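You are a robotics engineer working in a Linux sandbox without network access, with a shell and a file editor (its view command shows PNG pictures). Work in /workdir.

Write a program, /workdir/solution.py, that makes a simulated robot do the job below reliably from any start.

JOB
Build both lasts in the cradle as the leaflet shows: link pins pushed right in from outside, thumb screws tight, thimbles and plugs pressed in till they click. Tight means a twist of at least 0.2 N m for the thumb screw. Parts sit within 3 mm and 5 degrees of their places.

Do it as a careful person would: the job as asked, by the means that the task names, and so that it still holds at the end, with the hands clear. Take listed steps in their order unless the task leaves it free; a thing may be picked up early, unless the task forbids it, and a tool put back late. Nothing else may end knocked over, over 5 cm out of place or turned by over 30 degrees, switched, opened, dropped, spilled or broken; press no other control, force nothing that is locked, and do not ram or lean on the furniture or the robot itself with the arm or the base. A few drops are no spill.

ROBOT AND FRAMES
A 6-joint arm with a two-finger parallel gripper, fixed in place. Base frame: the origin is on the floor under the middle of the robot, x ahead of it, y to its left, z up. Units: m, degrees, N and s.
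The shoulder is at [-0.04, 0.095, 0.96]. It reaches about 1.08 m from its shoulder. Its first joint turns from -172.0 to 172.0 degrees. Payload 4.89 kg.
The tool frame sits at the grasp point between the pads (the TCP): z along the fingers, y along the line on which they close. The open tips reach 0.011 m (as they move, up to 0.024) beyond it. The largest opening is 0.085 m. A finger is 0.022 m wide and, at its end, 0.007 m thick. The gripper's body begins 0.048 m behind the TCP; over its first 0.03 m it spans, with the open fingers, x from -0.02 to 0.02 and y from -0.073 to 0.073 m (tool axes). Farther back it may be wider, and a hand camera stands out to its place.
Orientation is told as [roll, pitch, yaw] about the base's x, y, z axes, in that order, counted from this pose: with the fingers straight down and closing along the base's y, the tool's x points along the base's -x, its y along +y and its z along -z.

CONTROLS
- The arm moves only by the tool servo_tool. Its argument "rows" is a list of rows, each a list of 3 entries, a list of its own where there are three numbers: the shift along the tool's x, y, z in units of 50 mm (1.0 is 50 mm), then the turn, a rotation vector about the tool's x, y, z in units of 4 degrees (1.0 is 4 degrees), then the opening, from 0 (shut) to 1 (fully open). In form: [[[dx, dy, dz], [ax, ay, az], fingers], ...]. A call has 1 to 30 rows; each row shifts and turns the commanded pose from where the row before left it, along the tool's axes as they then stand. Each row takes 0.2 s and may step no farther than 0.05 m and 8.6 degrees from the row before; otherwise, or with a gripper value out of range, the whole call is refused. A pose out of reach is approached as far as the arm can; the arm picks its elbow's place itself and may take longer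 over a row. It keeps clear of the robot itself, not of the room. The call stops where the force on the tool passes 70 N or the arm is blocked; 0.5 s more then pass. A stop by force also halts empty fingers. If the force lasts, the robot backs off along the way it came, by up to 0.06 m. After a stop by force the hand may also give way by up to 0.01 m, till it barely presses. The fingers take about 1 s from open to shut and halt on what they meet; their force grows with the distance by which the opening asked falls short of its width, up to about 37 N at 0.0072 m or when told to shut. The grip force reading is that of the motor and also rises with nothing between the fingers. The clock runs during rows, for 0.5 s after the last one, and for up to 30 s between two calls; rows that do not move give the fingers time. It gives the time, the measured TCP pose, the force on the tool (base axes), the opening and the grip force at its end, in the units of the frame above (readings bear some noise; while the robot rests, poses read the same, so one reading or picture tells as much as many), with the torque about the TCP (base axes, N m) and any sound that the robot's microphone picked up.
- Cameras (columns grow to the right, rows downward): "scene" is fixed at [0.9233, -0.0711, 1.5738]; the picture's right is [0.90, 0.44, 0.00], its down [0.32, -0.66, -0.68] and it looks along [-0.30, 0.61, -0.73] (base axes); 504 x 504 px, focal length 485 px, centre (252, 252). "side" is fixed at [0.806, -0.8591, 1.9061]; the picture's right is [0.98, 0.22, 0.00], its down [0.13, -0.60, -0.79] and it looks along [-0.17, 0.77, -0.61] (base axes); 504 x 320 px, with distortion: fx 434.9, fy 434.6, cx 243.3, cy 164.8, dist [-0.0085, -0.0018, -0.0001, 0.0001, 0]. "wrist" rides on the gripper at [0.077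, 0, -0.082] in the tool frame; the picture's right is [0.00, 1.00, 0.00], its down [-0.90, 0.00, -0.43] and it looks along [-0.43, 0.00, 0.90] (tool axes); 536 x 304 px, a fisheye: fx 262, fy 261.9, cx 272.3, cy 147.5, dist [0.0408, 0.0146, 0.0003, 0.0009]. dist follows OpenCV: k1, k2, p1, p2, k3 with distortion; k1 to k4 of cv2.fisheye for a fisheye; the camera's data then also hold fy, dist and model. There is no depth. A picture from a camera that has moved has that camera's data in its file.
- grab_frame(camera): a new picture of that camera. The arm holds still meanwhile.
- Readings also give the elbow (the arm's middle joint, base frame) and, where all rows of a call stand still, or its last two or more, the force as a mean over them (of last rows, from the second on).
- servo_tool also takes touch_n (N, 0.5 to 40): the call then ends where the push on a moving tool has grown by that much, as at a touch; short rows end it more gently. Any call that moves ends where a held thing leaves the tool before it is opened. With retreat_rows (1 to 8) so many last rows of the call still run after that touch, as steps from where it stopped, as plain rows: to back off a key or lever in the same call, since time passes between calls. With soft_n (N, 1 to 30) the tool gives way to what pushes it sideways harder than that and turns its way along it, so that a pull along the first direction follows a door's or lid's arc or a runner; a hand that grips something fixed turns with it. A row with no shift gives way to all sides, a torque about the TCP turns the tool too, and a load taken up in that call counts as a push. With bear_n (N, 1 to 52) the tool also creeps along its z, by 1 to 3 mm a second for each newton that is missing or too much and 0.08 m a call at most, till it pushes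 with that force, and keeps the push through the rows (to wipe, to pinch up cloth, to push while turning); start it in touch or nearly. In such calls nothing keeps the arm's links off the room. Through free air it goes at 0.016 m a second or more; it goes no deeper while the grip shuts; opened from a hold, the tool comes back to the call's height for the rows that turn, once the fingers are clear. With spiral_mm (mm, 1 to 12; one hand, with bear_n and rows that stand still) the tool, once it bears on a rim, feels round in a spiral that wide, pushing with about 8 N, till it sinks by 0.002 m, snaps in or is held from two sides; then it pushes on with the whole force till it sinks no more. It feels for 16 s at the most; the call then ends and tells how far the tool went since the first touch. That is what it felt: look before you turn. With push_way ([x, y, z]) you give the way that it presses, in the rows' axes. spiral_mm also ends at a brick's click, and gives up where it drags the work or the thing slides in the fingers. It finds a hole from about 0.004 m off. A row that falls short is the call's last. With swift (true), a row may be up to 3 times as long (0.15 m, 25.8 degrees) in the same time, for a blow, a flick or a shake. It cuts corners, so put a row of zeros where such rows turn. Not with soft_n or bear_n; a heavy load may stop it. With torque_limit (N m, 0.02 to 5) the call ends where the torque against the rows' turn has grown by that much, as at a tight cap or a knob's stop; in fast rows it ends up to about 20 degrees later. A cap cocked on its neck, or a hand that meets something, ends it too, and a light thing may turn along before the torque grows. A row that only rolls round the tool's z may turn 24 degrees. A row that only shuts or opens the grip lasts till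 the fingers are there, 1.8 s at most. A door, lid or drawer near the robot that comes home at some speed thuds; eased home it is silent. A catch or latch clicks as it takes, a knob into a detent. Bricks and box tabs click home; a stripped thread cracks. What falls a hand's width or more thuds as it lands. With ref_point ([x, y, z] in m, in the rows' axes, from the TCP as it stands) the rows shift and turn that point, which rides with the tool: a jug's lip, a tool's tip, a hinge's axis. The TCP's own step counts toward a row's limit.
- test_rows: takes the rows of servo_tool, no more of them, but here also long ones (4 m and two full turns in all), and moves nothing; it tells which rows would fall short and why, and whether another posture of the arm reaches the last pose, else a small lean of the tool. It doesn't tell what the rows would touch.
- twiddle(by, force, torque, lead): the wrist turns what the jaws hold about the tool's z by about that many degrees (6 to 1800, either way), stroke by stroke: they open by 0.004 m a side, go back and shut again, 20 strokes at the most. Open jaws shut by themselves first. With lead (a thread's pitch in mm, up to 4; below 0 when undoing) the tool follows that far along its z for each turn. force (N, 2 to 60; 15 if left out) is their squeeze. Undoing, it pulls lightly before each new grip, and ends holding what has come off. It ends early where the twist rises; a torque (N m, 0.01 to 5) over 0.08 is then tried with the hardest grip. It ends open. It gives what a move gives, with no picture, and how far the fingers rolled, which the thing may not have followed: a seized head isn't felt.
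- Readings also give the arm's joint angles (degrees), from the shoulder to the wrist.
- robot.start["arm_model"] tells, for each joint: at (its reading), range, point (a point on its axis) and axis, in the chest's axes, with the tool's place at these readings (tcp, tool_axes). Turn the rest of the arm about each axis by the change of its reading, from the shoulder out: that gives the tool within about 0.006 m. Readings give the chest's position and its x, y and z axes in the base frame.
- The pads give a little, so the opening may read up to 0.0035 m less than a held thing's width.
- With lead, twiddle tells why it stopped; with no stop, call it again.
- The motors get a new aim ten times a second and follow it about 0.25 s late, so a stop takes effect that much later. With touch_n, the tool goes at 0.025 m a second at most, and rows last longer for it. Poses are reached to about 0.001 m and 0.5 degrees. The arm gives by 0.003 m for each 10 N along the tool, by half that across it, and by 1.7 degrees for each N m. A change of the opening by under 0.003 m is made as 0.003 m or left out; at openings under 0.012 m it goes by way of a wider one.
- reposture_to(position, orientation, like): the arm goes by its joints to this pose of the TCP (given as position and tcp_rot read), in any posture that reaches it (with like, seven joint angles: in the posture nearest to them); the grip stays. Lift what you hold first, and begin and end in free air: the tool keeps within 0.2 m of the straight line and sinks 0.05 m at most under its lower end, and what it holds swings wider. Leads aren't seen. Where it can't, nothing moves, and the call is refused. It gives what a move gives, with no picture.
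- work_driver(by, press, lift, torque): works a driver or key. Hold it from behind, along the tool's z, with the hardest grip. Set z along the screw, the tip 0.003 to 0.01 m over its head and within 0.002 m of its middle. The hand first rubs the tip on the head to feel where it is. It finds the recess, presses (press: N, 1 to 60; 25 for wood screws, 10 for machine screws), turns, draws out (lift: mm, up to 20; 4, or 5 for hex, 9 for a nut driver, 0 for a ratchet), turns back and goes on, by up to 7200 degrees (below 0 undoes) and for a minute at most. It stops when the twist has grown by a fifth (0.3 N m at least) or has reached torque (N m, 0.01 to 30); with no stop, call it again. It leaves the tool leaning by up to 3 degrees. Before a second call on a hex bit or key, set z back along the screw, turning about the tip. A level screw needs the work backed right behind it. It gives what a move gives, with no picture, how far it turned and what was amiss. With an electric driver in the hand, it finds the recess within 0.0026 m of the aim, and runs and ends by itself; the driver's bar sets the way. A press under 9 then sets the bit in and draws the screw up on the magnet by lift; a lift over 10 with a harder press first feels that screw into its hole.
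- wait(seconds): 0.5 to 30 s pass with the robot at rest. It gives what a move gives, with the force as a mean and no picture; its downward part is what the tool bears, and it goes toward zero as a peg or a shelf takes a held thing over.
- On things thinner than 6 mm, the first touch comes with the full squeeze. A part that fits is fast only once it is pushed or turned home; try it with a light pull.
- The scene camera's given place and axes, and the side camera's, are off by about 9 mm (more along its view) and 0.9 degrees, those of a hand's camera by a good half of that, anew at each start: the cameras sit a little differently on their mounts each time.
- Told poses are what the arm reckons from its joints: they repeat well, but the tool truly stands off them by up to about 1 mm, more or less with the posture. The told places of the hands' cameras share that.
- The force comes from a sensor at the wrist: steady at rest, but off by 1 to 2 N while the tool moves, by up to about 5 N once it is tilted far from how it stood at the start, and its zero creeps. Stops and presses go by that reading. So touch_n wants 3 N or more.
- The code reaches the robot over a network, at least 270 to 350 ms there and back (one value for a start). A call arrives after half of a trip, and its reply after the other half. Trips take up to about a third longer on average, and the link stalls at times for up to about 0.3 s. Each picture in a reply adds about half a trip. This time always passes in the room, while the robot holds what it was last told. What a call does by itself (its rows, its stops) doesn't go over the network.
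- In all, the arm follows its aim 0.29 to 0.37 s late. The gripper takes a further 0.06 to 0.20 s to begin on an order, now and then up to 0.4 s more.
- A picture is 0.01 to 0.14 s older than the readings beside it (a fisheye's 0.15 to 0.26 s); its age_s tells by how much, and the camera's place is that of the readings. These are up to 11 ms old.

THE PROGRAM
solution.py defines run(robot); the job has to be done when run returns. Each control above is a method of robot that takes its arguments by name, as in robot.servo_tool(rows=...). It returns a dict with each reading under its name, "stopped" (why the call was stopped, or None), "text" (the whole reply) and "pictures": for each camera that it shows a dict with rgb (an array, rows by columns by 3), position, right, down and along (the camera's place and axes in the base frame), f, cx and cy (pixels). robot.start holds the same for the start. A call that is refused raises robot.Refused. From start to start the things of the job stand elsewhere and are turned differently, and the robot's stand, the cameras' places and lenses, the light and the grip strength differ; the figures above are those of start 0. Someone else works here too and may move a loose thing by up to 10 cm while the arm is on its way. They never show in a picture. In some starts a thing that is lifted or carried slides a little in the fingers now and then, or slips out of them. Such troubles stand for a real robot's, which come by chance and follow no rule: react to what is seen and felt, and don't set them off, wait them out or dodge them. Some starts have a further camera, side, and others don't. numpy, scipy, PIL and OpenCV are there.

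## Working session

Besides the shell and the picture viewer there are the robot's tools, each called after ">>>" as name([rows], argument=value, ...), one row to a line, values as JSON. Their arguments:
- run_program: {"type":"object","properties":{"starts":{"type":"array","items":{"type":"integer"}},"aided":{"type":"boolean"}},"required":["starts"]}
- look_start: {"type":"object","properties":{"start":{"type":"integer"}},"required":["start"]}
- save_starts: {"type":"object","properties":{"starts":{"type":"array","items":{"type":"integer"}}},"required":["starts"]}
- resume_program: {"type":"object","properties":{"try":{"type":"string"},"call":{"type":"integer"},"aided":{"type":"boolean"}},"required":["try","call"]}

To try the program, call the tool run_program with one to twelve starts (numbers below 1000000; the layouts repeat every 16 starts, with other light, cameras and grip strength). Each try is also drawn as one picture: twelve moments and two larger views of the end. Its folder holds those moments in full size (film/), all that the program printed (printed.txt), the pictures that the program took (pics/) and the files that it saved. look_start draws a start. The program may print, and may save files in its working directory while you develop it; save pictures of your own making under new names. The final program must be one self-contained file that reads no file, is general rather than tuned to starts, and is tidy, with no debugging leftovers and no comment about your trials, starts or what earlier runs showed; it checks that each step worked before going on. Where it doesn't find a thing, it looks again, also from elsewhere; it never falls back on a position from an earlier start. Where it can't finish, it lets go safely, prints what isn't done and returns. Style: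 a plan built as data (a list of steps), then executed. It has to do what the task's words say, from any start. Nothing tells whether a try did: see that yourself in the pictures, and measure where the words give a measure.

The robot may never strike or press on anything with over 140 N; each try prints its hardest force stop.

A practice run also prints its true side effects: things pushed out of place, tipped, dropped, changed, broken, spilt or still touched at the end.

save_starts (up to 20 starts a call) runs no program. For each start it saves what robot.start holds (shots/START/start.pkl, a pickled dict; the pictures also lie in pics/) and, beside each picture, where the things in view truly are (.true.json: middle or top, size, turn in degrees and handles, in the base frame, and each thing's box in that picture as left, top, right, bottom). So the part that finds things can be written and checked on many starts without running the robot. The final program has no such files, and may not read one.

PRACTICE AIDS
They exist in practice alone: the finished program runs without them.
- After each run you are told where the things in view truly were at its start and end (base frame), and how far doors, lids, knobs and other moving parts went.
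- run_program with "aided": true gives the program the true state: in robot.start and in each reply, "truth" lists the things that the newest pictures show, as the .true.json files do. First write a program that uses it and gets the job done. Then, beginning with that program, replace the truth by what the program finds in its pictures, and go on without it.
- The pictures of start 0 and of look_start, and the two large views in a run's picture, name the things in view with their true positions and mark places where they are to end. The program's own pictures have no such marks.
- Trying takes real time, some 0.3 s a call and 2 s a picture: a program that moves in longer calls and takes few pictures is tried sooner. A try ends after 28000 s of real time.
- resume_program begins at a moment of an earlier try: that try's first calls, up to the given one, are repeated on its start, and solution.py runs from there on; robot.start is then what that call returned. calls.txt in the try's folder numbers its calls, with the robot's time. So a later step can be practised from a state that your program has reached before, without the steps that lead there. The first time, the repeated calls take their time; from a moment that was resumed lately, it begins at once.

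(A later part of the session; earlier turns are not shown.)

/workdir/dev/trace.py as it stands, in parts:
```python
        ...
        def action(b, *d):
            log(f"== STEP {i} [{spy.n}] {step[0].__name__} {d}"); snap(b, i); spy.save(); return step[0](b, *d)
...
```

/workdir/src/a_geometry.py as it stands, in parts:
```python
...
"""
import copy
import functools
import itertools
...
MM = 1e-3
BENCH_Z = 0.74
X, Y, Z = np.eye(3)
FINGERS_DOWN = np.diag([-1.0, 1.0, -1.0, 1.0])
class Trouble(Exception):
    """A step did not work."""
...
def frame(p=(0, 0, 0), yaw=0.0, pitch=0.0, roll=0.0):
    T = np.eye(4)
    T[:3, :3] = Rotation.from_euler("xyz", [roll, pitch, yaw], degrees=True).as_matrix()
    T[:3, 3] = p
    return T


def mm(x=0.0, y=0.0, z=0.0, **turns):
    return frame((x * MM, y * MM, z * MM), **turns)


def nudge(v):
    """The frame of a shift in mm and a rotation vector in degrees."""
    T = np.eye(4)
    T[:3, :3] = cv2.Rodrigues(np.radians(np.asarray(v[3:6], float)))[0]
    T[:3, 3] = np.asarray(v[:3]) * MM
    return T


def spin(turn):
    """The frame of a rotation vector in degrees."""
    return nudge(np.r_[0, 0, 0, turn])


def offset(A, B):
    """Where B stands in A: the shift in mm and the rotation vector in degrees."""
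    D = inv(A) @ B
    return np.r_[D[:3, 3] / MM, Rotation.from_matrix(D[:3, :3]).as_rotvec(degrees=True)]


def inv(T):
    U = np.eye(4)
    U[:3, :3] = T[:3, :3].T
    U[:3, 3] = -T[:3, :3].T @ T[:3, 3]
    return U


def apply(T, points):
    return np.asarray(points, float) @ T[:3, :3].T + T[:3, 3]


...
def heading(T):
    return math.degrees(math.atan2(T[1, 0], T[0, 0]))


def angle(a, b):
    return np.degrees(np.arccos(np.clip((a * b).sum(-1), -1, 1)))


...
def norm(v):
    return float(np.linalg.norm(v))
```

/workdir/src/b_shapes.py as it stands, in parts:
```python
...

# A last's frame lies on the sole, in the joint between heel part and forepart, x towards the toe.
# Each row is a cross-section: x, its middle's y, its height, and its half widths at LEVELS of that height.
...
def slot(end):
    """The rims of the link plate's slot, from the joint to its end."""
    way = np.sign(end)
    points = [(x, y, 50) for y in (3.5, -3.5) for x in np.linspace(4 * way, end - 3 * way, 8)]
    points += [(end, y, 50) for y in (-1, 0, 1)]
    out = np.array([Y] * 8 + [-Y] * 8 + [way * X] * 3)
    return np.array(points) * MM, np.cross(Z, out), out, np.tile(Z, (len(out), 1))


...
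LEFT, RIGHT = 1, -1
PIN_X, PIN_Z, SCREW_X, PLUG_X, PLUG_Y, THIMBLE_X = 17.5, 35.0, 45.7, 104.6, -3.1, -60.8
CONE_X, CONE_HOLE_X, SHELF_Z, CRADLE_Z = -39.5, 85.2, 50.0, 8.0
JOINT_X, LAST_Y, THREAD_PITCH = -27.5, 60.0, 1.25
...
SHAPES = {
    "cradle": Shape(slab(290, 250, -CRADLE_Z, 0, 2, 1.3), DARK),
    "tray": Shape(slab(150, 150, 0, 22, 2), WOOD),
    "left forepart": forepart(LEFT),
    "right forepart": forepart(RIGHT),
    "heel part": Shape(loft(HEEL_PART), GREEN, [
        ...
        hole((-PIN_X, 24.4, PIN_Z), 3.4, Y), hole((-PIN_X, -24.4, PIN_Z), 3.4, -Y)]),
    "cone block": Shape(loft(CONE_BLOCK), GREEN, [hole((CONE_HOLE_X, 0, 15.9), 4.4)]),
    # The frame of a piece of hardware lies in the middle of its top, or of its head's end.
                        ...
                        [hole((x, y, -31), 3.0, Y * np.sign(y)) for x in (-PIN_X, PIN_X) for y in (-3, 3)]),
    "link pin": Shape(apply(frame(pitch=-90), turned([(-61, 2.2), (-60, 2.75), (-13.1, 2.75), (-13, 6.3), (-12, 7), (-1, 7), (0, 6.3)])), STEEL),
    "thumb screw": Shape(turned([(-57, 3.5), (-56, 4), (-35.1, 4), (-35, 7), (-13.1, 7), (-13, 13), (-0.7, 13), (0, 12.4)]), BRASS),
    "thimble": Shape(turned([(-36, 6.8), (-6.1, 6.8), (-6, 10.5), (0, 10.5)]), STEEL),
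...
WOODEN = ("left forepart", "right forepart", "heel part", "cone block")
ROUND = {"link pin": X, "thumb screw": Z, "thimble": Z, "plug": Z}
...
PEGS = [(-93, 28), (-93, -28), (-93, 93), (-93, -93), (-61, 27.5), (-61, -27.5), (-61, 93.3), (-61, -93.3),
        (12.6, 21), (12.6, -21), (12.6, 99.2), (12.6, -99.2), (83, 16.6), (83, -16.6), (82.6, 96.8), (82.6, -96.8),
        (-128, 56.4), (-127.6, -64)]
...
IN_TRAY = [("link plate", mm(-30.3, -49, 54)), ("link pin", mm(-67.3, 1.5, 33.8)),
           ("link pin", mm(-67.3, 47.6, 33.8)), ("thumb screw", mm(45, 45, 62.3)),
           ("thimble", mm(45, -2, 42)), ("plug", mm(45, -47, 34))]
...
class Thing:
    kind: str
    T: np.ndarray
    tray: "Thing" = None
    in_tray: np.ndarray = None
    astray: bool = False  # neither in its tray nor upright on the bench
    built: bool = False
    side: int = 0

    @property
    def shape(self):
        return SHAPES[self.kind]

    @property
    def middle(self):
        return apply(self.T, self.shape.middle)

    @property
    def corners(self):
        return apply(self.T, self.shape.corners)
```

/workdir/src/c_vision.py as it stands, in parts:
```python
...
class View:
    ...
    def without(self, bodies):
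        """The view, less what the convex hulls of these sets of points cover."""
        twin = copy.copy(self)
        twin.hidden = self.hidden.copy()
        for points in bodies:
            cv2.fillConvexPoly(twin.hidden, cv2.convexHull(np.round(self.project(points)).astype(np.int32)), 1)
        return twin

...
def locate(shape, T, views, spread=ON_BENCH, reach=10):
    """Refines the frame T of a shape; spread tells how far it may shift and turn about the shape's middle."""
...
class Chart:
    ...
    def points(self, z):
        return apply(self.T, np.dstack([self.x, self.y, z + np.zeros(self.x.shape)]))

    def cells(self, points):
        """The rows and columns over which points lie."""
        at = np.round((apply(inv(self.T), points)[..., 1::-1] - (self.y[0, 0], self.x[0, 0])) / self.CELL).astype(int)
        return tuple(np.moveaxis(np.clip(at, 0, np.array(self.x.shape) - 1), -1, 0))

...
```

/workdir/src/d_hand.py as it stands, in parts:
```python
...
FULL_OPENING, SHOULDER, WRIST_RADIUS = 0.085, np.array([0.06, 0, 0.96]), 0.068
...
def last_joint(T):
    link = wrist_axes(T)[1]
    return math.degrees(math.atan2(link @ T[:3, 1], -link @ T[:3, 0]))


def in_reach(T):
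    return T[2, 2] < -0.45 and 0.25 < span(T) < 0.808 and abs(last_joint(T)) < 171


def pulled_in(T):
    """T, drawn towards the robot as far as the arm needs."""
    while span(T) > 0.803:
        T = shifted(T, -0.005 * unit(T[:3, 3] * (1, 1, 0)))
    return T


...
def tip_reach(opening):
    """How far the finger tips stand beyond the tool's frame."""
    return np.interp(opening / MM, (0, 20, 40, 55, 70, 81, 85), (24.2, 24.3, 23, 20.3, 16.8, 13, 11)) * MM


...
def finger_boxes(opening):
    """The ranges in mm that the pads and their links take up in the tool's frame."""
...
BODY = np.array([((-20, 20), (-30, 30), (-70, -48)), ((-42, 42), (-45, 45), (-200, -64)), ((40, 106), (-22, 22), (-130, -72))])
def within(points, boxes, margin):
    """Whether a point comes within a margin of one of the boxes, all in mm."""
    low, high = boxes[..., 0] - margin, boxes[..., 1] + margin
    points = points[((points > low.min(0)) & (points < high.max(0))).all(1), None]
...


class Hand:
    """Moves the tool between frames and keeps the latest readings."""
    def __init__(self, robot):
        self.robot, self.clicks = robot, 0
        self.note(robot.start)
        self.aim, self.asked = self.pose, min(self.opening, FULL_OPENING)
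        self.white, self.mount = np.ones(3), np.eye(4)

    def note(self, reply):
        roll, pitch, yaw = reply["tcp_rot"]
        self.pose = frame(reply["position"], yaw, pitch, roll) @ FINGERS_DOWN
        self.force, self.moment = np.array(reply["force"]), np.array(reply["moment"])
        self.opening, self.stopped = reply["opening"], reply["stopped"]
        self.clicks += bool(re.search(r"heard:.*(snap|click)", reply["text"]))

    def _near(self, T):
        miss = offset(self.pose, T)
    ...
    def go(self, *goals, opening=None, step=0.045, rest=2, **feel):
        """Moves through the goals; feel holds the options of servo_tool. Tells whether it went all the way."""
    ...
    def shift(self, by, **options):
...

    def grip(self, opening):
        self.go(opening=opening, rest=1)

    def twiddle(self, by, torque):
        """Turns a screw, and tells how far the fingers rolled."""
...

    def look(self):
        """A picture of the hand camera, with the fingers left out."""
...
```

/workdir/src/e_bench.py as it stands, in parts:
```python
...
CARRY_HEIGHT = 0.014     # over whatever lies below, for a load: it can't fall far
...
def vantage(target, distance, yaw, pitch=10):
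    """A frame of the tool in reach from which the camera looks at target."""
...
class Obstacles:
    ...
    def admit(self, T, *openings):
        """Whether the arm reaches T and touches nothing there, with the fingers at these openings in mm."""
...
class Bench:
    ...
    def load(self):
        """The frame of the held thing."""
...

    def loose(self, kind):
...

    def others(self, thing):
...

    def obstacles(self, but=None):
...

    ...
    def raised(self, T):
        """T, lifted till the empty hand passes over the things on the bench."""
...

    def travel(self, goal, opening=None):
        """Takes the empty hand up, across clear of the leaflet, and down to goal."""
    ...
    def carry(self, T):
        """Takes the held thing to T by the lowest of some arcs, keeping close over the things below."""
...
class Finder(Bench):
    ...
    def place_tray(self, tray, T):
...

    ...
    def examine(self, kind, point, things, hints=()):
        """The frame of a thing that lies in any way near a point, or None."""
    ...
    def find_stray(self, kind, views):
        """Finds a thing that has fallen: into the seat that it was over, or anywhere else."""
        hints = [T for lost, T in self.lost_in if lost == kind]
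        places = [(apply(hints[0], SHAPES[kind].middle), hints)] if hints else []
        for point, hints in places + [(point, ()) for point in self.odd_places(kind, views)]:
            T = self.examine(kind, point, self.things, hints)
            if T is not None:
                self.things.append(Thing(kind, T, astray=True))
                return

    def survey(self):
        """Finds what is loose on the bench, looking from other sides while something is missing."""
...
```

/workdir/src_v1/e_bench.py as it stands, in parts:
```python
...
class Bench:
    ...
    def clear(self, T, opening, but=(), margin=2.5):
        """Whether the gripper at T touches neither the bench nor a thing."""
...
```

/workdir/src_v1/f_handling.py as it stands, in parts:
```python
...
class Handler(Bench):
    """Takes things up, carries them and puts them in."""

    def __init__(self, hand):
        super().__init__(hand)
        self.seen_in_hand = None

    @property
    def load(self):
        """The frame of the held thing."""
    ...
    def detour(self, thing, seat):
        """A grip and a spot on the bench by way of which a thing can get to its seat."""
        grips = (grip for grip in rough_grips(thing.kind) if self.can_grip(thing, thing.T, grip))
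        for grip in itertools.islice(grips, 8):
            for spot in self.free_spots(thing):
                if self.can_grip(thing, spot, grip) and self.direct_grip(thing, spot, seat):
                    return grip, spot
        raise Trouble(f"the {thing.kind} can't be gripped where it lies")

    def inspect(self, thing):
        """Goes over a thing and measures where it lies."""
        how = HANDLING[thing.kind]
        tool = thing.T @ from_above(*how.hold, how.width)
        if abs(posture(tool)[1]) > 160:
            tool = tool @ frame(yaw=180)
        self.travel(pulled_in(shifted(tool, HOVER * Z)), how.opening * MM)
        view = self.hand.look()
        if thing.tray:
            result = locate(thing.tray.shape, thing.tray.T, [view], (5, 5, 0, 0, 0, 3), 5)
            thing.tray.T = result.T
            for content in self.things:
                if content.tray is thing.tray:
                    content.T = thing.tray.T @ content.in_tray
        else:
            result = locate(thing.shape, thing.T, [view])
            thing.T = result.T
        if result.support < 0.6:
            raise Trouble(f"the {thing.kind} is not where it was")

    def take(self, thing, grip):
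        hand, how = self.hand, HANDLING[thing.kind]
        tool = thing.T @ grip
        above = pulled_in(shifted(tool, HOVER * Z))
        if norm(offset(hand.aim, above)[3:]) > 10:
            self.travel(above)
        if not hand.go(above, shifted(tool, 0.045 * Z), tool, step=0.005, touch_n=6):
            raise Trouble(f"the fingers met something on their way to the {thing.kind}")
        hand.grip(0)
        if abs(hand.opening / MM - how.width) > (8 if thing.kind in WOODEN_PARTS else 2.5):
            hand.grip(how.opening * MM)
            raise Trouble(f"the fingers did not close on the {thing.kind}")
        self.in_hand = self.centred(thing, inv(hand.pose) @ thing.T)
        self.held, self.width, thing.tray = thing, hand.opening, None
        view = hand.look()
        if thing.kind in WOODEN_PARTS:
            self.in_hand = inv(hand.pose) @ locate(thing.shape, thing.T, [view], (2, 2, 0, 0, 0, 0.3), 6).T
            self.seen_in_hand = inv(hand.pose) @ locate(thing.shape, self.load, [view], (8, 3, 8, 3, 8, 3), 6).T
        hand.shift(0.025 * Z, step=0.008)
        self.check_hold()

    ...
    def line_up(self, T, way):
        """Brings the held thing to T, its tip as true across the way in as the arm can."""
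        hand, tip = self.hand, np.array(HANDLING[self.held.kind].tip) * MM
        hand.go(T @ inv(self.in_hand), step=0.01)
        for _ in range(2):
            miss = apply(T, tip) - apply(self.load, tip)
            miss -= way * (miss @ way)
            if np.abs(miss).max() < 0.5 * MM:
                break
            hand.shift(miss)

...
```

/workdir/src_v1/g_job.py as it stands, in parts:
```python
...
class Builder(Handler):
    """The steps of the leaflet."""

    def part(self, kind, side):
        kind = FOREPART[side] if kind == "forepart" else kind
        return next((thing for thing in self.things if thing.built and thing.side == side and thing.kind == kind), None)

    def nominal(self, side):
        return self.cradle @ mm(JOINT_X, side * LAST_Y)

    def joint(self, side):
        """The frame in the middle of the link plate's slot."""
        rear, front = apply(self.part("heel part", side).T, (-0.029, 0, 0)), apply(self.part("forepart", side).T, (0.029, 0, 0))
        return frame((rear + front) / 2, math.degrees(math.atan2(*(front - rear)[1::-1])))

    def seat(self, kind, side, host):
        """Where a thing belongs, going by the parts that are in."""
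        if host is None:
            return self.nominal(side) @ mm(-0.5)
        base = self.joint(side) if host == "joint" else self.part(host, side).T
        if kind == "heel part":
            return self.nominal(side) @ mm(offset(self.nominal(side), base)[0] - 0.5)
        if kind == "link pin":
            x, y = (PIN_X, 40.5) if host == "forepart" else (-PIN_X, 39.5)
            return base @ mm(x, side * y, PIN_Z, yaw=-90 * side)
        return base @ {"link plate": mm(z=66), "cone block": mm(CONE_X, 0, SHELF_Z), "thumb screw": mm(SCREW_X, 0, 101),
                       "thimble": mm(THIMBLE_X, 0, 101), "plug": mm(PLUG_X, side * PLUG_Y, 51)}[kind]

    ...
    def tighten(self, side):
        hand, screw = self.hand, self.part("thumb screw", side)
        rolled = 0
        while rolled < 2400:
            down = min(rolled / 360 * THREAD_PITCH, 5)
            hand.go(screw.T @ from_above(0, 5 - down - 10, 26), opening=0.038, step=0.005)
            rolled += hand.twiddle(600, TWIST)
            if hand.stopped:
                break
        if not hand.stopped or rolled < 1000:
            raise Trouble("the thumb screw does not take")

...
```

```bash
cd /workdir; cat > src/f_grips.py <<'E'
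# ---------------------------------------------------------------- grips

@dataclass(frozen=True)
class Handling:
    """How a kind of thing is held and brought to its seat, in mm."""
    hold: tuple           # x and z of the finger tips in the thing's frame, for building it in
    width: float          # between the pads, there
    opening: float        # of the fingers on their way in and out
    pinches: tuple        # further places to hold it by, as (point, closing direction, width)
    rests: tuple          # groups of attitudes in which it stays on the bench, the handiest first
    tip: tuple            # the point that has to find its place
    lead: float           # how far before its seat the thing may first touch
    aside: float = 0      # how far it keeps along x from its neighbour until then
    short: float = 0      # how far before its seat it is let go
    slack: float = 6      # how much earlier it may get there if it has slid in the fingers
    way: tuple = (0, 0, -1)


UPRIGHT, ON_REAR, ON_FRONT = [frame()], [frame(pitch=-90)], [frame(pitch=90)]
FOREPART_HANDLING = Handling((66, 4), 82, 85, (((66, 0, 13), Y, 82), ((45, 0, 25), Z, 50), ((13, 0, 20), Y, 55)),
                             (UPRIGHT, ON_REAR), (70, 0, 0), 24)
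HANDLING = {
    "left forepart": FOREPART_HANDLING,
    "right forepart": FOREPART_HANDLING,
    "heel part": Handling((-55, 31), 54, 72, (((-52, 0, 36), Y, 55), ((-22, 0, 25), Z, 50), ((-16, 0, 30), Y, 53)),
                          (UPRIGHT, ON_FRONT), (-50, 0, 0), 24, aside=-2.5),
    "cone block": Handling((38, 8), 41, 62, (((38, 0, 17), Y, 41), ((28, 0, 22), Z, 45), ((14, 0, 17), Y, 44), ((62, 0, 14), Y, 45)),
                           (UPRIGHT, ON_REAR), (40, 0, 0), 21, aside=2.5),
    "link plate": Handling((0, -14), 6, 20, (((0, 0, -22), X, 58), ((0, 0, -22), Z, 44), ((0, 0, -8), Y, 6), ((0, 0, -36), Y, 6),
                                             ((20, 0, -22), Y, 6), ((-20, 0, -22), Y, 6)),
                           (UPRIGHT, [frame(roll=90), frame(roll=-90)]), (0, 0, -44), 32),
    "link pin": Handling((-1.5, -8), 13.5, 24, (((6.5, 0, 0), Y, 13.5), ((30, 0, 0), Y, 5.5), ((30.5, 0, 0), X, 61)),
                         (UPRIGHT,), (61, 0, 0), 52, slack=3, way=(1, 0, 0)),
    "thumb screw": Handling((0, -10), 26, 40, (((0, 0, -6.5), Y, 26), ((0, 0, -24), Y, 14), ((0, 0, -28.5), Z, 57)),
                            (ON_REAR + ON_FRONT,), (0, 0, -57), 25, short=5.5),
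    "thimble": Handling((0, -9), 21, 35, (((0, 0, -3), Y, 21), ((0, 0, -20), Y, 13.6), ((0, 0, -18), Z, 36)),
                        (UPRIGHT, ON_REAR + ON_FRONT), (0, 0, -36), 34, short=7),
    "plug": Handling((0, -6), 16, 30, (((0, 0, -6), Y, 16), ((0, 0, -11), Z, 22)),
                     (UPRIGHT, ON_REAR + ON_FRONT), (0, 0, -22), 15, short=4, slack=4),
}
STEEPEST = 62  # the most that the tool leans


@dataclass(frozen=True, eq=False)
class Grip:
    T: np.ndarray    # the tool's frame in the thing's
    width: float
    opening: float
    cost: float
    usual: bool = False
    builds: bool = False


def from_above(x, z, width, pitch=0):
    """The tool's frame with the lowest corner of its finger tips at x and z, in mm."""
    corner = 11 * abs(math.sin(math.radians(pitch)))
    return mm(x, 0, z + corner, pitch=pitch) @ FINGERS_DOWN @ frame((0, 0, -tip_reach(width * MM)))


@functools.cache
def grips_of(kind):
    """All ways of holding a kind of thing: the usual ones, and those for a thing that is hard to get at."""
    how, shape, wooden = HANDLING[kind], SHAPES[kind], kind in WOODEN
    grips = [Grip(from_above(how.hold[0], how.hold[1] + up, how.width, pitch), how.width, how.opening, abs(pitch) + up - 100, True, True)
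             for pitch in (0, -8, 8, -16) for up in ((0, 7) if wooden else (0, 3, 4.5) if kind == "link pin" else (0,))]
    depths, sides = ((14, 7), (0,)) if wooden else ((9, 6, 3.5, 1.2), (0, 5, -5, 9.5, -9.5))
    for rank, (point, closing, width) in enumerate(how.pinches):
        opening = min(width + (16 if wooden else 11), FULL_OPENING / MM)
        for pitch, depth, side, flip in itertools.product(range(0, 360, 15), depths, sides, (0, 180)):
            T = (mm(*point) @ spin(90 * np.cross(Y, closing)) @ frame(pitch=pitch)
                 @ mm(side, 0, depth - tip_reach(width * MM) / MM, yaw=flip))
            skin = apply(inv(T), shape.skin) / MM
            if not (within(skin, BODY, 3) or within(skin, finger_boxes(opening * MM), 0) or within(skin, finger_boxes(width * MM), -3)):
                cost = 15 * rank + 1.5 * (depths[0] - depth) + abs(side)
                grips.append(Grip(T, width, opening, cost, builds=rank == 0 and ROUND.get(kind) is Z))
    return grips


def twins(kind, T):
    """Frames at which a thing lies just as it does at T."""
    if kind not in ROUND:
        return [T, T @ frame(yaw=180)] if kind == "link plate" else [T]
    axis, level = ROUND[kind], np.cross(Z, T[:3, :3] @ ROUND[kind]) @ T[:3, :3]
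    if norm(level) > 0.15:
        T = T @ spin(axis * math.degrees(math.atan2(np.cross(Y, level) @ axis, Y @ level)))
    return [T @ spin(axis * turn) for turn in (0, 180, 30, -30, 150, -150, 60, -60, 120, -120, 90, -90)]


def possible_grips(kind, T, goals, room, building):
    """The grips for which there is room at T and that suit the goals' attitudes, as (frame, grip), the best first."""
    grips = [grip for grip in grips_of(kind) if grip.builds or not building]
    axes, costs = np.array([grip.T[:3, :3] for grip in grips]), np.array([grip.cost for grip in grips])
    late = np.min([angle(axes[:, :, 2] @ goal[:3, :3].T, -Z) for goal in goals], 0)
    ways = []
    for rank, twin in enumerate(twins(kind, T)):
        early, slope = angle(axes[:, :, 2] @ twin[:3, :3].T, -Z), abs(90 - angle(axes[:, :, 1] @ twin[:3, :3].T, Z))
        total = costs + (early ** 2 + late ** 2) / 100 + slope + 2 * rank
        ways += [(total[k], twin, grips[k]) for k in np.flatnonzero((np.maximum(early, late) < STEEPEST) & (slope < 46))]
    for _, twin, grip in sorted(ways, key=lambda way: way[0]):
        tool = twin @ grip.T
        if room.admit(tool, grip.width, grip.opening) and in_reach(shifted(tool, 0.05 * Z)):
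            yield twin, grip


def stands(kind, T):
    """Whether a wooden part stands upright on the bench."""
    return kind in WOODEN and angle(T[:3, 2], Z) < 1 and abs(T[2, 3] - BENCH_Z) < 3.5 * MM


def direct_move(kind, T, seat, room):
    """How a thing can go straight from T to its seat, as (its frame, grip, its frame in the seat), or None."""
    if kind in WOODEN and not stands(kind, T):
        return None
    seats = twins(kind, seat) if ROUND.get(kind) is Z else [seat]
    for twin, grip in itertools.islice(possible_grips(kind, T, [seat], room, True), 150):
        for goal in seats:
            tool = shifted(goal @ grip.T, HANDLING[kind].short * MM * Z)
            if in_reach(shifted(tool, 0.05 * Z)) and (grip.usual or room.admit(tool, grip.width, grip.opening)):
                return twin, grip, goal
    return None


def free_spots(kind, T, attitude, room):
    """Frames on the bench at which a thing in some attitude would stand clear of all else, the handiest first."""
    shape, chart = SHAPES[kind], room.chart
    taken = (room.relief > 0) | (chart.x < -0.21) | (abs(chart.y) > 0.47)
    space = cv2.distanceTransform(np.uint8(~taken), cv2.DIST_L2, 5) * chart.CELL
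    chosen = (space > 0.02) & (chart.x < 0.11) & (np.indices(space.shape) % 4 == 0).all(0)
    places = chart.points(0)[chosen]
    costs = np.linalg.norm(places - apply(T, shape.middle), axis=1) - 2.5 * np.minimum(space[chosen], shape.radius + 0.04)
    lying = attitude @ frame(-shape.middle)
    lying = shifted(lying, -Z * apply(lying, shape.corners)[:, 2].min())
    turned = sorted((frame(yaw=heading(chart.T) + yaw) @ lying for yaw in range(0, 360, 30)), key=lambda U: norm(offset(T, U)[3:]))
    for place in places[costs.argsort()]:
        for spot in (shifted(U, place) for U in turned):
            if space[chart.cells(apply(spot, shape.skin))].min() > 0.008:
                yield spot


def detour(kind, T, seat, room, rests):
    """A move to the bench from where a thing can go on to its seat, by way of handier rests if need be, or None."""
    for level, attitudes in enumerate(rests):
        for twin, grip in itertools.islice(possible_grips(kind, T, attitudes, room, False), 0, 40, 3):
            attitude = min(attitudes, key=lambda U: (U @ grip.T)[2, 2])
            spots = (spot for spot in itertools.islice(free_spots(kind, twin, attitude, room), 300)
                     if room.admit(spot @ grip.T, grip.width, grip.opening) and in_reach(shifted(spot @ grip.T, 0.05 * Z)))
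            for spot in itertools.islice(spots, 12):
                if seat is None or direct_move(kind, spot, seat, room) or detour(kind, spot, seat, room, rests[:level]):
                    return twin, grip, spot
    return None


E
git mv 2>/dev/null; rm src/f_handling.py src/g_job.py src/h_run.py; cat > src/g_handling.py <<'E'
# ---------------------------------------------------------------- taking and placing

class Handler(Finder):
    """Takes things up, carries them and puts them in."""

    def __init__(self, hand):
        super().__init__(hand)
        self.grip, self.width, self.seen_in_hand = None, None, None

    def lose(self, thing, seat=None):
        """Forgets where a thing is, so that the next survey looks for it: first in this seat."""
        how = HANDLING[thing.kind]
        self.things.remove(thing)
        self.lost_at = thing.middle
        if seat is not None and thing.kind not in WOODEN:
            outs = np.arange(how.short, how.lead - 5, 7) if how.way[0] else (0, how.short)
            self.lost_in = [(thing.kind, seat @ frame(-np.array(how.way) * out * MM)) for out in outs]

    def inspect(self, thing):
        """Goes over a thing and measures where it lies."""
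        how = HANDLING[thing.kind]
        if thing.unsure:
            T = self.examine(thing.kind, thing.middle, self.others(thing), [thing.T])
            if T is None:
                self.lose(thing)
                raise Trouble(f"the {thing.kind} is not where it was put")
            thing.T, thing.unsure = T, False
        if not (thing.tray or stands(thing.kind, thing.T)):
            return
        tool = thing.T @ from_above(*how.hold, how.width)
        if abs(last_joint(tool)) > 160:
            tool = tool @ frame(yaw=180)
        self.travel(pulled_in(shifted(tool, 0.1 * Z)), how.opening * MM)
        view = self.hand.look()
        if thing.tray:
            result = locate(thing.tray.shape, thing.tray.T, [view], (5, 5, 0, 0, 0, 3), 5)
            self.place_tray(thing.tray, result.T)
        else:
            result = locate(thing.shape, shifted(thing.T, Z * (self.top[2, 3] - thing.T[2, 3])), [view])
            thing.T = result.T
        if result.support < 0.6:
            raise Trouble(f"the {thing.kind} is not where it was")

    def take(self, thing, grip):
        hand, tool = self.hand, thing.T @ grip.T
        near = tool @ mm(z=-45)
        if norm(offset(hand.aim, near)[3:]) > 10 or norm((near - hand.aim)[:2, 3]) > 0.02:
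            self.travel(self.raised(near), grip.opening * MM)
        if not hand.go(near, tool, opening=grip.opening * MM, step=0.005, touch_n=6):
            if norm(offset(hand.pose, tool)[:3]) > 3:
                hand.go(near, step=0.01)
                self.lose(thing)
                raise Trouble(f"the fingers met something on their way to the {thing.kind}")
            hand.shift(Z * (0.5 * MM + tip_reach(grip.width * MM) - tip_reach(grip.opening * MM)))
        hand.grip(0)
        if abs(hand.opening / MM - grip.width) > (8 if thing.kind in WOODEN else 3):
            hand.grip(grip.opening * MM)
            hand.go(near, step=0.01)
            self.lose(thing)
            raise Trouble(f"the fingers did not close on the {thing.kind}")
        # The pads centre the thing and square it up.
        self.in_hand = nudge(offset(hand.pose, tool) * (1, 0, 1, 0, 1, 0)) @ inv(grip.T)
        self.held, self.grip, self.width, self.seen_in_hand, thing.tray = thing, grip, hand.opening, None, None
        if grip.usual and stands(thing.kind, thing.T):
            view = hand.look()
            self.in_hand = inv(hand.pose) @ locate(thing.shape, thing.T, [view], (2, 2, 0, 0, 0, 0.3), 6).T
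            self.seen_in_hand = inv(hand.pose) @ locate(thing.shape, self.load, [view], (8, 3, 8, 3, 8, 3), 6).T

    def holding(self):
        return not self.hand.slipped and self.hand.opening > self.width - 4 * MM

    def check_hold(self):
        if not self.holding():
            raise Trouble(f"the {self.held.kind} slipped out of the fingers")

    def watch_load(self, view):
        """Follows a held wooden part if it has slid in the fingers."""
        self.check_hold()
        if self.seen_in_hand is not None:
            result = locate(self.held.shape, self.hand.pose @ self.seen_in_hand, [view], (8, 3, 8, 3, 8, 3), 16)
            if result.support > 0.5 and np.abs(result.values).max() > 1.3:
                seen = inv(self.hand.pose) @ result.T
                self.in_hand, self.seen_in_hand = seen @ inv(self.seen_in_hand) @ self.in_hand, seen

    @staticmethod
    def to_go(kind, T, seat):
        """How far the tip of a thing at T is before its place in a seat, and how far beside the way in, in mm."""
        tip, way = np.array(HANDLING[kind].tip) * MM, seat[:3, :3] @ HANDLING[kind].way
        miss = (apply(seat, tip) - apply(T, tip)) / MM
        return miss @ way, norm(np.cross(miss, way))

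    def entered(self, kind, T, seat):
        """Whether a piece of hardware at T is part of the way into a seat."""
        how, (left, beside) = HANDLING[kind], self.to_go(kind, T, seat)
        return kind not in WOODEN and left < how.lead - 6 and beside < 4 and angle(T[:3, :3] @ how.way, seat[:3, :3] @ how.way) < 8

    def line_up(self, T, way):
        """Brings the held thing to T, its tip as true across the way in as the arm can."""
        hand, tip = self.hand, np.array(HANDLING[self.held.kind].tip) * MM
        hand.go(T @ inv(self.in_hand), step=0.01)
        for _ in range(2):
            self.check_hold()
            miss = apply(T, tip) - apply(self.load, tip)
            miss -= way * (miss @ way)
            if np.abs(miss).max() < 0.5 * MM:
                break
            hand.shift(miss)

    def put_in(self, seat):
        """Slides the held thing into its seat, feeling round for it if it stops short."""
        hand, kind = self.hand, self.held.kind
        how = HANDLING[kind]
        way = seat[:3, :3] @ how.way
        before = shifted(seat, -way * how.lead * MM)
        if how.aside and not hand.go(before @ mm(how.aside) @ inv(self.in_hand), step=0.005, touch_n=5):
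            raise Trouble(f"the {kind} met something on its way down")
        for spiral in (4, 6):
            if not self.entered(kind, self.load, seat):
                self.line_up(before, way)
            hand.shift(way * (self.to_go(kind, self.load, seat)[0] - how.short + 2.5) * MM, step=0.0015, touch_n=5)
            self.check_hold()
            if self.to_go(kind, self.load, seat)[0] < how.short + 2.5:
                return
            hand.go(rest=3, bear_n=7, spiral_mm=spiral, push_way=(way @ hand.pose[:3, :3]).tolist())
            self.check_hold()
            left, beside = self.to_go(kind, self.load, seat)
            if left < how.short + how.slack and beside < spiral + 2:
                return
            hand.shift(-way * max(how.lead - left, 3) * MM, step=0.003)
        raise Trouble(f"the {kind} does not go in")

    def let_go(self, T):
        hand, thing, self.held = self.hand, self.held, None
        thing.T = T
        hand.grip(self.grip.opening * MM)
        away = hand.aim @ mm(z=-45)
        hand.go(away, self.raised(away), step=0.025)
        return thing

    def set_down(self, spot):
        self.carry(shifted(spot, CARRY_HEIGHT * Z))
        self.hand.shift(-(CARRY_HEIGHT + 0.005) * Z, step=0.0015, touch_n=4)
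        self.check_hold()
        thing = self.let_go(spot)
        thing.unsure = not stands(thing.kind, spot)

    def empty_support(self, pin):
        """The nearest place in a tray that has room for a pin, as (tray, frame in it)."""
        places = [(tray, U) for tray in self.loose("tray") for kind, U in IN_TRAY if kind == pin.kind
                  and not any(thing.tray is tray and thing.in_tray is U for thing in self.things)]
        return min(places, key=lambda place: norm((place[0].T @ place[1])[:3, 3] - pin.middle))

    def make_room(self, thing):
        """Moves aside the nearest of the wooden parts that stand close to a thing."""
        def gap(other):
            return np.linalg.norm(other.corners[:, None] - thing.corners, axis=2).min()

        for other in sorted((other for other in self.others(thing) if other.kind in WOODEN and not other.built), key=gap):
            if gap(other) < 0.06:
                self.inspect(other)
                move = detour(other.kind, other.T, None, self.obstacles(other), HANDLING[other.kind].rests)
                if move:
                    self.take(other, move[1])
                    return self.set_down(move[2])
        raise Trouble(f"the {thing.kind} can't be gripped where it lies")

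    def fetch(self, kind, side, seat):
        """Takes up a loose thing so that it can go to a seat, and tells the frame that it is to have there."""
        thing = max(self.loose(kind), key=lambda thing: (not (thing.tray or stands(kind, thing.T)),
                                                         side * thing.middle @ self.cradle[:3, 1]))
        for _ in range(6):
            self.inspect(thing)
            # A stray pin is laid back on its supports, which level it.
            stray_pin = kind == "link pin" and not thing.tray and not self.entered(kind, thing.T, seat)
            support = self.empty_support(thing) if stray_pin else None
            target, room = support[0].T @ support[1] if stray_pin else seat, self.obstacles(thing)
            direct = direct_move(kind, thing.T, target, room)
            move = direct or detour(kind, thing.T, target, room, HANDLING[kind].rests)
            if not move:
                self.make_room(thing)
                continue
            thing.T, grip, goal = move
            self.take(thing, grip)
            if direct and not stray_pin:
                return goal
            self.set_down(goal)
            if direct:
                (thing.tray, thing.in_tray), thing.unsure = support, False
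        raise Trouble(f"the {kind} does not come to lie so that it can be built in")

    def free_hand(self, seat=None):
        """Sets down what the hand still holds, or notes that it has slipped, and lifts the hand clear."""
        hand, thing = self.hand, self.held
        if thing and self.holding():
            room = self.obstacles(thing)
            attitude = min(itertools.chain(UPRIGHT, *HANDLING[thing.kind].rests), key=lambda U: (U @ self.grip.T)[2, 2])
            for spot in free_spots(thing.kind, self.load, attitude, room):
                if room.admit(spot @ self.grip.T, self.grip.width, self.grip.opening):
                    return self.set_down(spot)
        if thing:
            self.let_go(self.load)
            self.lose(thing, seat if seat is not None and norm(offset(seat, thing.T)[:3]) < 75 else None)
        hand.go(self.raised(hand.aim))


E
cat > src/h_job.py <<'E'
# ---------------------------------------------------------------- the job

FOREPART = {LEFT: "left forepart", RIGHT: "right forepart"}
TWIST = 0.35  # N m, for the thumb screws


class Builder(Handler):
    """The steps of the leaflet."""

    def __init__(self, hand):
        super().__init__(hand)
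        self.bound_for = None

    def part(self, kind, side):
        kind = FOREPART[side] if kind == "forepart" else kind
        return next((thing for thing in self.things if thing.side == side and thing.kind == kind), None)

    def nominal(self, side):
        return self.cradle @ mm(JOINT_X, side * LAST_Y)

    def joint(self, side):
        """The frame in the middle of the link plate's slot."""
        rear, front = apply(self.part("heel part", side).T, (-0.029, 0, 0)), apply(self.part("forepart", side).T, (0.029, 0, 0))
        return frame((rear + front) / 2, math.degrees(math.atan2(*(front - rear)[1::-1])))

    def seat(self, kind, side, host):
        """Where a thing belongs, going by the parts that are in."""
        if host is None:
            return self.nominal(side) @ mm(-0.5)
        base = self.joint(side) if host == "joint" else self.part(host, side).T
        if kind == "heel part":
            return self.nominal(side) @ mm(offset(self.nominal(side), base)[0] - 0.5)
        if kind == "link pin":
            x, y = (PIN_X, 40.5) if host == "forepart" else (-PIN_X, 39.5)
            return base @ mm(x, side * y, PIN_Z, yaw=-90 * side)
        return base @ {"link plate": mm(z=66), "cone block": mm(CONE_X, 0, SHELF_Z), "thumb screw": mm(SCREW_X, 0, 101),
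                       "thimble": mm(THIMBLE_X, 0, 101), "plug": mm(PLUG_X, side * PLUG_Y, 51)}[kind]

    def measure(self, side, view):
        """Refines the frames of a last's forepart and heel part, and gives those that don't show where they were."""
        covers = [thing.corners for thing in self.things if thing.built and thing.kind not in ("heel part", *FOREPART.values())]
        if self.held:
            covers.append(apply(self.load, self.held.shape.corners))
        view, unseen = view.without(covers), []
        for part in filter(None, (self.part("forepart", side), self.part("heel part", side))):
            result = locate(part.shape, part.T, [view], (2, 2, 0, 0, 0, 1.5), 5)
            if result.count > 20 and result.support > 0.4:
                part.T = result.T
            else:
                unseen.append(part)
        return unseen

    def look_at_last(self, side):
        target = self.nominal(side) @ mm(10, 0, SHELF_Z)
        self.travel(vantage(target[:3, 3], 0.17, heading(target), 15), 0.06)
        return self.measure(side, self.hand.look())

    def undo(self, thing, why):
        """Gives up a thing that has turned out not to be in its seat."""
        self.lose(thing, thing.T)
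        raise Trouble(f"the {thing.kind} {why}")

    def build_in(self, kind, side, host=None):
        how, seat = HANDLING[kind], self.seat(kind, side, host)
        self.bound_for = seat
        turn = inv(seat) @ self.fetch(kind, side, seat)
        if not self.entered(kind, self.load, seat):
            hover = 52 if how.aside else how.lead + 6
            self.carry(seat @ mm(how.aside) @ frame(-np.array(how.way) * hover * MM) @ turn)
            view = self.hand.look()
            self.watch_load(view)
            if how.short:
                self.measure(side, view)
                seat = self.seat(kind, side, host)
        self.hand.clicks = 0
        self.put_in(seat @ turn)
        thing = self.let_go(seat)
        thing.built, thing.side = True, side
        if kind in WOODEN and thing in self.look_at_last(side):
            self.undo(thing, "is not in its place")

    def square_up(self, side):
        """Straightens a last and brings it to the middle of its pegs, by pinching it at its joint."""
        hand = self.hand
        self.look_at_last(side)
        ahead = offset(self.nominal(side), self.joint(side))[0]
        tool = self.nominal(side) @ from_above(ahead, 44, 47)
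        self.travel(shifted(tool, 0.03 * Z), 0.062)
        if hand.go(tool, step=0.003, touch_n=5):
            hand.grip(0.044)
            if abs(ahead) > 0.7:
                hand.shift(-ahead * MM * self.cradle[:3, 0], step=0.0005, touch_n=10)
            hand.grip(0.062)
        self.look_at_last(side)

    def tighten(self, side):
        hand, screw = self.hand, self.part("thumb screw", side)
        self.travel(screw.T @ from_above(0, 25, 26), 0.038)
        rolled = 0
        while rolled < 2400:
            down = min(rolled / 360 * THREAD_PITCH, 5)
            hand.go(screw.T @ from_above(0, 5 - down - 10, 26), opening=0.038, step=0.005)
            rolled += hand.twiddle(600, TWIST)
            if hand.stopped:
                break
        if not hand.stopped or rolled < 1000:
            self.undo(screw, "does not take")

    def press(self, kind, side):
        """Presses a thing home with the shut finger tips."""
        hand, thing = self.hand, self.part(kind, side)
        top = thing.T @ from_above(0, 0, 0)
        self.travel(shifted(top, 0.03 * Z))
        hand.grip(0)
        for push in (28, 40):
            if hand.go(shifted(top, 0.004 * Z), step=0.002, touch_n=push):
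                hand.shift(-0.019 * Z, step=0.001, touch_n=push)
            proud = (hand.pose[2, 3] - top[2, 3]) / MM
            hand.go(shifted(top, 0.03 * Z), step=0.01)
            if hand.clicks and abs(proud) < 3:
                return
        if abs(proud) > 1.5:
            self.undo(thing, "does not click in")

    def recover(self):
        """Frees the hand, and looks anew where everything is."""
        self.free_hand(self.bound_for)
        if self.cradle is not None:
            self.survey()
            for side in (LEFT, RIGHT):
                if self.part("forepart", side):
                    self.look_at_last(side)


E
cat > src/i_run.py <<'E'
# ---------------------------------------------------------------- the plan

SIDES = {LEFT: "left", RIGHT: "right"}
ATTEMPTS = 5


def make_plan():
    """The leaflet's steps, as (what it is for, [(action, details...), ...])."""
    def for_both(text, actions):
        return [(text.format(name), actions(side)) for side, name in SIDES.items()]

    put, square = Builder.build_in, Builder.square_up
    plan = [("find the cradle", [(Builder.find_cradle,)]), ("find the parts", [(Builder.survey,)])]
    plan += for_both("set in the {} forepart", lambda side: [(put, FOREPART[side], side)])
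    plan += for_both("set in the {} heel part", lambda side: [(put, "heel part", side, "forepart"), (square, side)])
    plan += for_both("put in the {} link plate", lambda side: [(put, "link plate", side, "joint"), (square, side)])
    plan += for_both("push in the {} front pin", lambda side: [(put, "link pin", side, "forepart"), (square, side)])
    plan += for_both("push in the {} rear pin", lambda side: [(put, "link pin", side, "heel part"), (square, side)])
    plan += for_both("set on the {} cone block", lambda side: [(put, "cone block", side, "joint")])
    plan += for_both("tighten the {} thumb screw", lambda side: [(put, "thumb screw", side, "forepart"), (Builder.tighten, side), (square, side)])
    plan += for_both("press in the {} plug", lambda side: [(put, "plug", side, "forepart"), (Builder.press, "plug", side)])
    plan += for_both("press in the {} thimble", lambda side: [(put, "thimble", side, "heel part"), (Builder.press, "thimble", side)])
    return plan


def carry_out(builder, actions):
    """Does one step. After a trouble it looks again and goes on; from the top if the step's part is not in."""
    done, count = 0, sum(thing.built for thing in builder.things)
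    for attempt in range(ATTEMPTS):
        try:
            if attempt:
                builder.recover()
            if sum(thing.built for thing in builder.things) == count:
                done = 0
            for action, *details in actions[done:]:
                action(builder, *details)
                done += 1
            return True
        except (Trouble, builder.hand.robot.Refused) as trouble:
            print(f"Trouble: {trouble}")
    return False


def run(robot):
    builder, plan = Builder(Hand(robot)), make_plan()
    while plan and carry_out(builder, plan[0][1]):
        plan.pop(0)
    for _ in range(2):
        with contextlib.suppress(Trouble, robot.Refused):
            builder.free_hand()
            break
    print("Not done: " + "; ".join(text for text, _ in plan) if plan else "Both lasts are built.")
E
python - <<'E'
s=open('/workdir/src/b_shapes.py').read()
s=s.replace("    astray: bool = False  # neither in its tray nor upright on the bench\n","    unsure: bool = False  # set down in an unusual way and not seen since\n")
open('/workdir/src/b_shapes.py','w').write(s)
s=open('/workdir/src/e_bench.py').read()
s=s.replace("Thing(kind, T, astray=True)","Thing(kind, T)")
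open('/workdir/src/e_bench.py','w').write(s)
s=open('/workdir/src/a_geometry.py').read()
s=s.replace("import copy\n","import contextlib\nimport copy\n")
open('/workdir/src/a_geometry.py','w').write(s)
s=open('/workdir/src/d_hand.py').read()
s=s.replace("self.robot, self.clicks = robot, 0","self.robot, self.clicks, self.slipped = robot, 0, False")
s=s.replace('''reply["text"]))
''','''reply["text"]))
        self.slipped |= "left the tool" in (self.stopped or "")
''')
s=s.replace('''        self.go(opening=opening, rest=1)
''','''        self.go(opening=opening, rest=1)
        self.slipped = False
''')
open('/workdir/src/d_hand.py','w').write(s)
E
cd dev; cat > t43.py <<'E'
exec(open('lib.py').read())
# offline: plan from random fallen poses until a direct move exists
import sys
rng=np.random.default_rng(int(sys.argv[1]) if len(sys.argv)>1 else 0)
class H: pass
def world(run,n=None,step=None):
    fs=sorted(glob.glob(f'/workdir/runs/{run}/state_*.pkl'),key=lambda f:int(f.split('_')[-1][:-4]))
    s=[q for q in (pickle.load(open(f,'rb')) for f in fs) if q['index']==step][0]
    b=Builder(H()); b.cradle=s['cradle']; b.things=[Thing(d['kind'],d['T'],built=d['built'] and d['kind']!='cradle',side=d['side']) for d in s['things']]
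    for t,d in zip(b.things,s['things']):
        if d['tray'][1] if isinstance(d['tray'],tuple) else None: t.tray=b.things[d['tray'][1]]; t.in_tray=[U for k,U in IN_TRAY if np.allclose(U,d['in_tray'])][0]
    b.things+=[Thing('peg',b.cradle@mm(x,y)) for x,y in PEGS]
    return b
ATT={'wood':[frame(roll=90),frame(roll=-90),frame(roll=113),frame(roll=-113),frame(roll=180),frame(roll=151),frame()],
 'link plate':[frame(),frame(roll=90),frame(roll=-90),frame(roll=180),frame(pitch=90)],'link pin':[frame(pitch=4.5)],
 'thumb screw':[frame(pitch=78),frame(),frame(roll=180)],'thimble':[frame(pitch=84),frame(),frame(roll=180)],'plug':[frame(pitch=90),frame(),frame(roll=180)]}
STEPS=[('left forepart',2,None),('heel part',4,'forepart'),('link plate',8,'joint'),('link pin',10,'forepart'),('cone block',16,'joint'),('thumb screw',18,'forepart'),('plug',22,'forepart'),('thimble',26,'heel part')]
if __name__=='__main__':
  t0=time.time()
  for k in HANDLING: print(k,len(grips_of(k)),end='; ')
  print(round(time.time()-t0,1))
  for kind,step,host in STEPS:
    if len(sys.argv)>2 and kind not in sys.argv[2]: continue
    res=[]
    for trial in range(14):
        b=world(f'018_start{rng.choice([2,3,4,7,9,12,13])}',step=step); seat=b.seat(kind,1,host)
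        t=max(b.loose(kind),key=lambda t:t.middle@b.cradle[:3,1]); home=t.T; room=b.obstacles(t); sh=t.shape
        A=ATT.get(kind,ATT['wood']); ai=trial%len(A)
        while True:
            U=frame(yaw=rng.uniform(0,360))@A[ai]@frame(-sh.middle); U=shifted(U,-Z*apply(U,sh.corners)[:,2].min())
            p=(rng.uniform(-.15,.1),rng.uniform(.07,.3),0); U=shifted(U,apply(b.top,p))
            hs=room.heights[room.chart.cells(apply(U,sh.skin))]
            if hs.max()<0.0085 and np.ptp(hs)<0.001: U=shifted(U,Z*hs.max()); break
        t0=time.time(); T=U; moves=''
        for _ in range(5):
            target=home if kind=='link pin' else seat
            d=direct_move(kind,T,target,room); m=d or detour(kind,T,target,room,HANDLING[kind].rests)
            if not m: moves+='X(%d,%d)'%(p[0]*1e3,p[1]*1e3); break
            tw,g,goal=m; moves+=f"{'D' if d else 'd'}{angle((tw@g.T)[:3,2],-Z):.0f}/{angle((goal@g.T)[:3,2],-Z):.0f}w{g.width:.0f} "
            if d: break
            T=goal
        res.append(f'{ai}:{moves}{time.time()-t0:.0f}s')
    print(kind,' | '.join(res),flush=True)
E
timeout 550 python t43.py
```

```text
left forepart 172; right forepart 170; heel part 170; cone block 284; link plate 5764; link pin 2660; thumb screw 2400; thimble 2624; plug 1924; 6.9
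left forepart 0:d30/60w50 d60/30w82 D0/0w82 0s | 1:X(11,211)0s | 2:X(95,227)0s | 3:X(22,159)0s | 4:X(58,251)0s | 5:X(33,233)0s | 6:D16/16w82 0s | 0:X(-9,203)0s | 1:X(-103,224)0s | 2:X(58,157)0s | 3:X(-40,205)0s | 4:X(65,199)0s | 5:X(70,251)0s | 6:D0/0w82 0s
heel part 0:X(-111,205)0s | 1:X(55,204)0s | 2:X(37,218)0s | 3:X(56,226)0s | 4:X(89,234)0s | 5:X(44,274)0s | 6:D0/0w54 0s | 0:X(17,244)0s | 1:X(-46,211)0s | 2:X(-3,238)0s | 3:X(-28,179)0s | 4:X(47,209)0s | 5:d41/60w55 d30/60w55 D0/0w54 3s | 6:D0/0w54 0s
link plate 0:D0/0w6 0s | 1:X(9,225)56s | 2:X(5,206)43s | 3:X(-74,195)1s | 4:d30/60w6 D0/0w6 0s | 0:D0/0w6 0s | 1:X(74,290)32s | 2:X(-21,261)39s | 3:X(83,171)1s | 4:d45/45w6 D0/0w6 0s | 0:D0/0w6 0s | 1:X(44,261)43s | 2:X(-100,169)59s | 3:X(-101,249)2s
link pin 0:D5/0w14 0s | 0:D5/0w14 0s | 0:d5/0w14 D0/0w14 0s | 0:D5/0w14 0s | 0:D5/0w14 0s | 0:D5/0w14 0s | 0:D5/0w14 0s | 0:D5/0w14 0s | 0:D5/0w14 0s | 0:D5/0w14 0s | 0:D5/0w14 0s | 0:d5/0w14 D0/0w14 0s | 0:D5/0w14 0s | 0:D5/0w14 0s
cone block 0:d30/60w45 d30/60w41 D0/0w41 0s | 1:X(62,274)0s | 2:X(-76,162)0s | 3:X(-132,249)0s | 4:X(-58,157)0s | 5:d52/45w41 d45/45w45 D0/0w41 2s | 6:D0/0w41 0s | 0:d30/60w45 d30/60w41 D0/0w41 1s | 1:X(-93,174)0s | 2:X(-50,184)0s | 3:X(-100,199)0s | 4:d30/60w41 d30/60w41 D0/0w41 1s | 5:X(89,234)0s | 6:D0/0w41 0s
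thumb screw 0:D33/45w26 0s | 1:D0/0w26 0s | 2:X(-33,238)2s | 0:D33/45w26 0s | 1:D0/0w26 0s | 2:X(-8,218)2s | 0:d12/0w26 D45/45w26 0s | 1:D0/0w26 0s | 2:X(36,178)2s | 0:D18/60w26 0s | 1:D0/0w26 0s | 2:X(-1,151)3s | 0:D33/45w26 0s | 1:D0/0w26 0s
```

```bash
cd /workdir/dev; cat > t44.py <<'E'
exec(open('t43.py').read().split("if __name__")[0])
b=world('018_start2',step=16)
for kind,A in (('cone block',frame(roll=-90)),('cone block',frame(roll=113)),('heel part',frame(roll=90)),('heel part',frame(roll=117)),('link plate',frame(roll=90)),('thumb screw',frame(roll=180))):
    sh=SHAPES[kind]; room=b.obstacles(b.loose('cone block')[0])
    U=frame(yaw=10)@A@frame(-sh.middle); U=shifted(U,-Z*apply(U,sh.corners)[:,2].min()); U=shifted(U,apply(b.top,(0.03,0.22,0)))
    print(kind,Counter((g.width,g.usual) for g in grips_of(kind)))
    for lv,att in enumerate(HANDLING[kind].rests):
        G=list(itertools.islice(possible_grips(kind,U,att,room,False),40)); print(' level',lv,len(G))
        for tw,g in G[:9:3]:
            a=min(att,key=lambda U:(U@g.T)[2,2]); S=list(itertools.islice(free_spots(kind,tw,a,room),100))
            print('   ',g.width,g.cost,round(angle((tw@g.T)[:3,2],-Z)),round(angle((a@g.T)[:3,2],-Z)),len(S),sum(room.admit(s@g.T,g.width,g.opening) for s in S))
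E
python t44.py
```

```text
cone block Counter({(45, False): 130, (44, False): 78, (41, False): 68, (41, True): 8})
 level 0 0
 level 1 4
    45 15.0 30 60 100 0
    45 25.5 30 60 100 34
cone block Counter({(45, False): 130, (44, False): 78, (41, False): 68, (41, True): 8})
 level 0 0
 level 1 0
heel part Counter({(53, False): 60, (50, False): 56, (55, False): 46, (54, True): 8})
 level 0 0
 level 1 0
heel part Counter({(53, False): 60, (50, False): 56, (55, False): 46, (54, True): 8})
 level 0 0
 level 1 0
link plate Counter({(6, False): 3840, (58, False): 960, (44, False): 960, (6, True): 4})
 level 0 4
    58 21.2 45 45 100 0
    58 21.2 30 60 100 0
 level 1 40
    58 11.7 0 0 100 91
    58 11.7 0 0 100 91
    58 16.7 0 0 100 92
thumb screw Counter({(26, False): 960, (57, False): 960, (14, False): 476, (26, True): 4})
 level 0 40
    26 14.0 45 45 100 0
    26 17.75 45 45 100 0
    26 16.7 45 45 100 0
```

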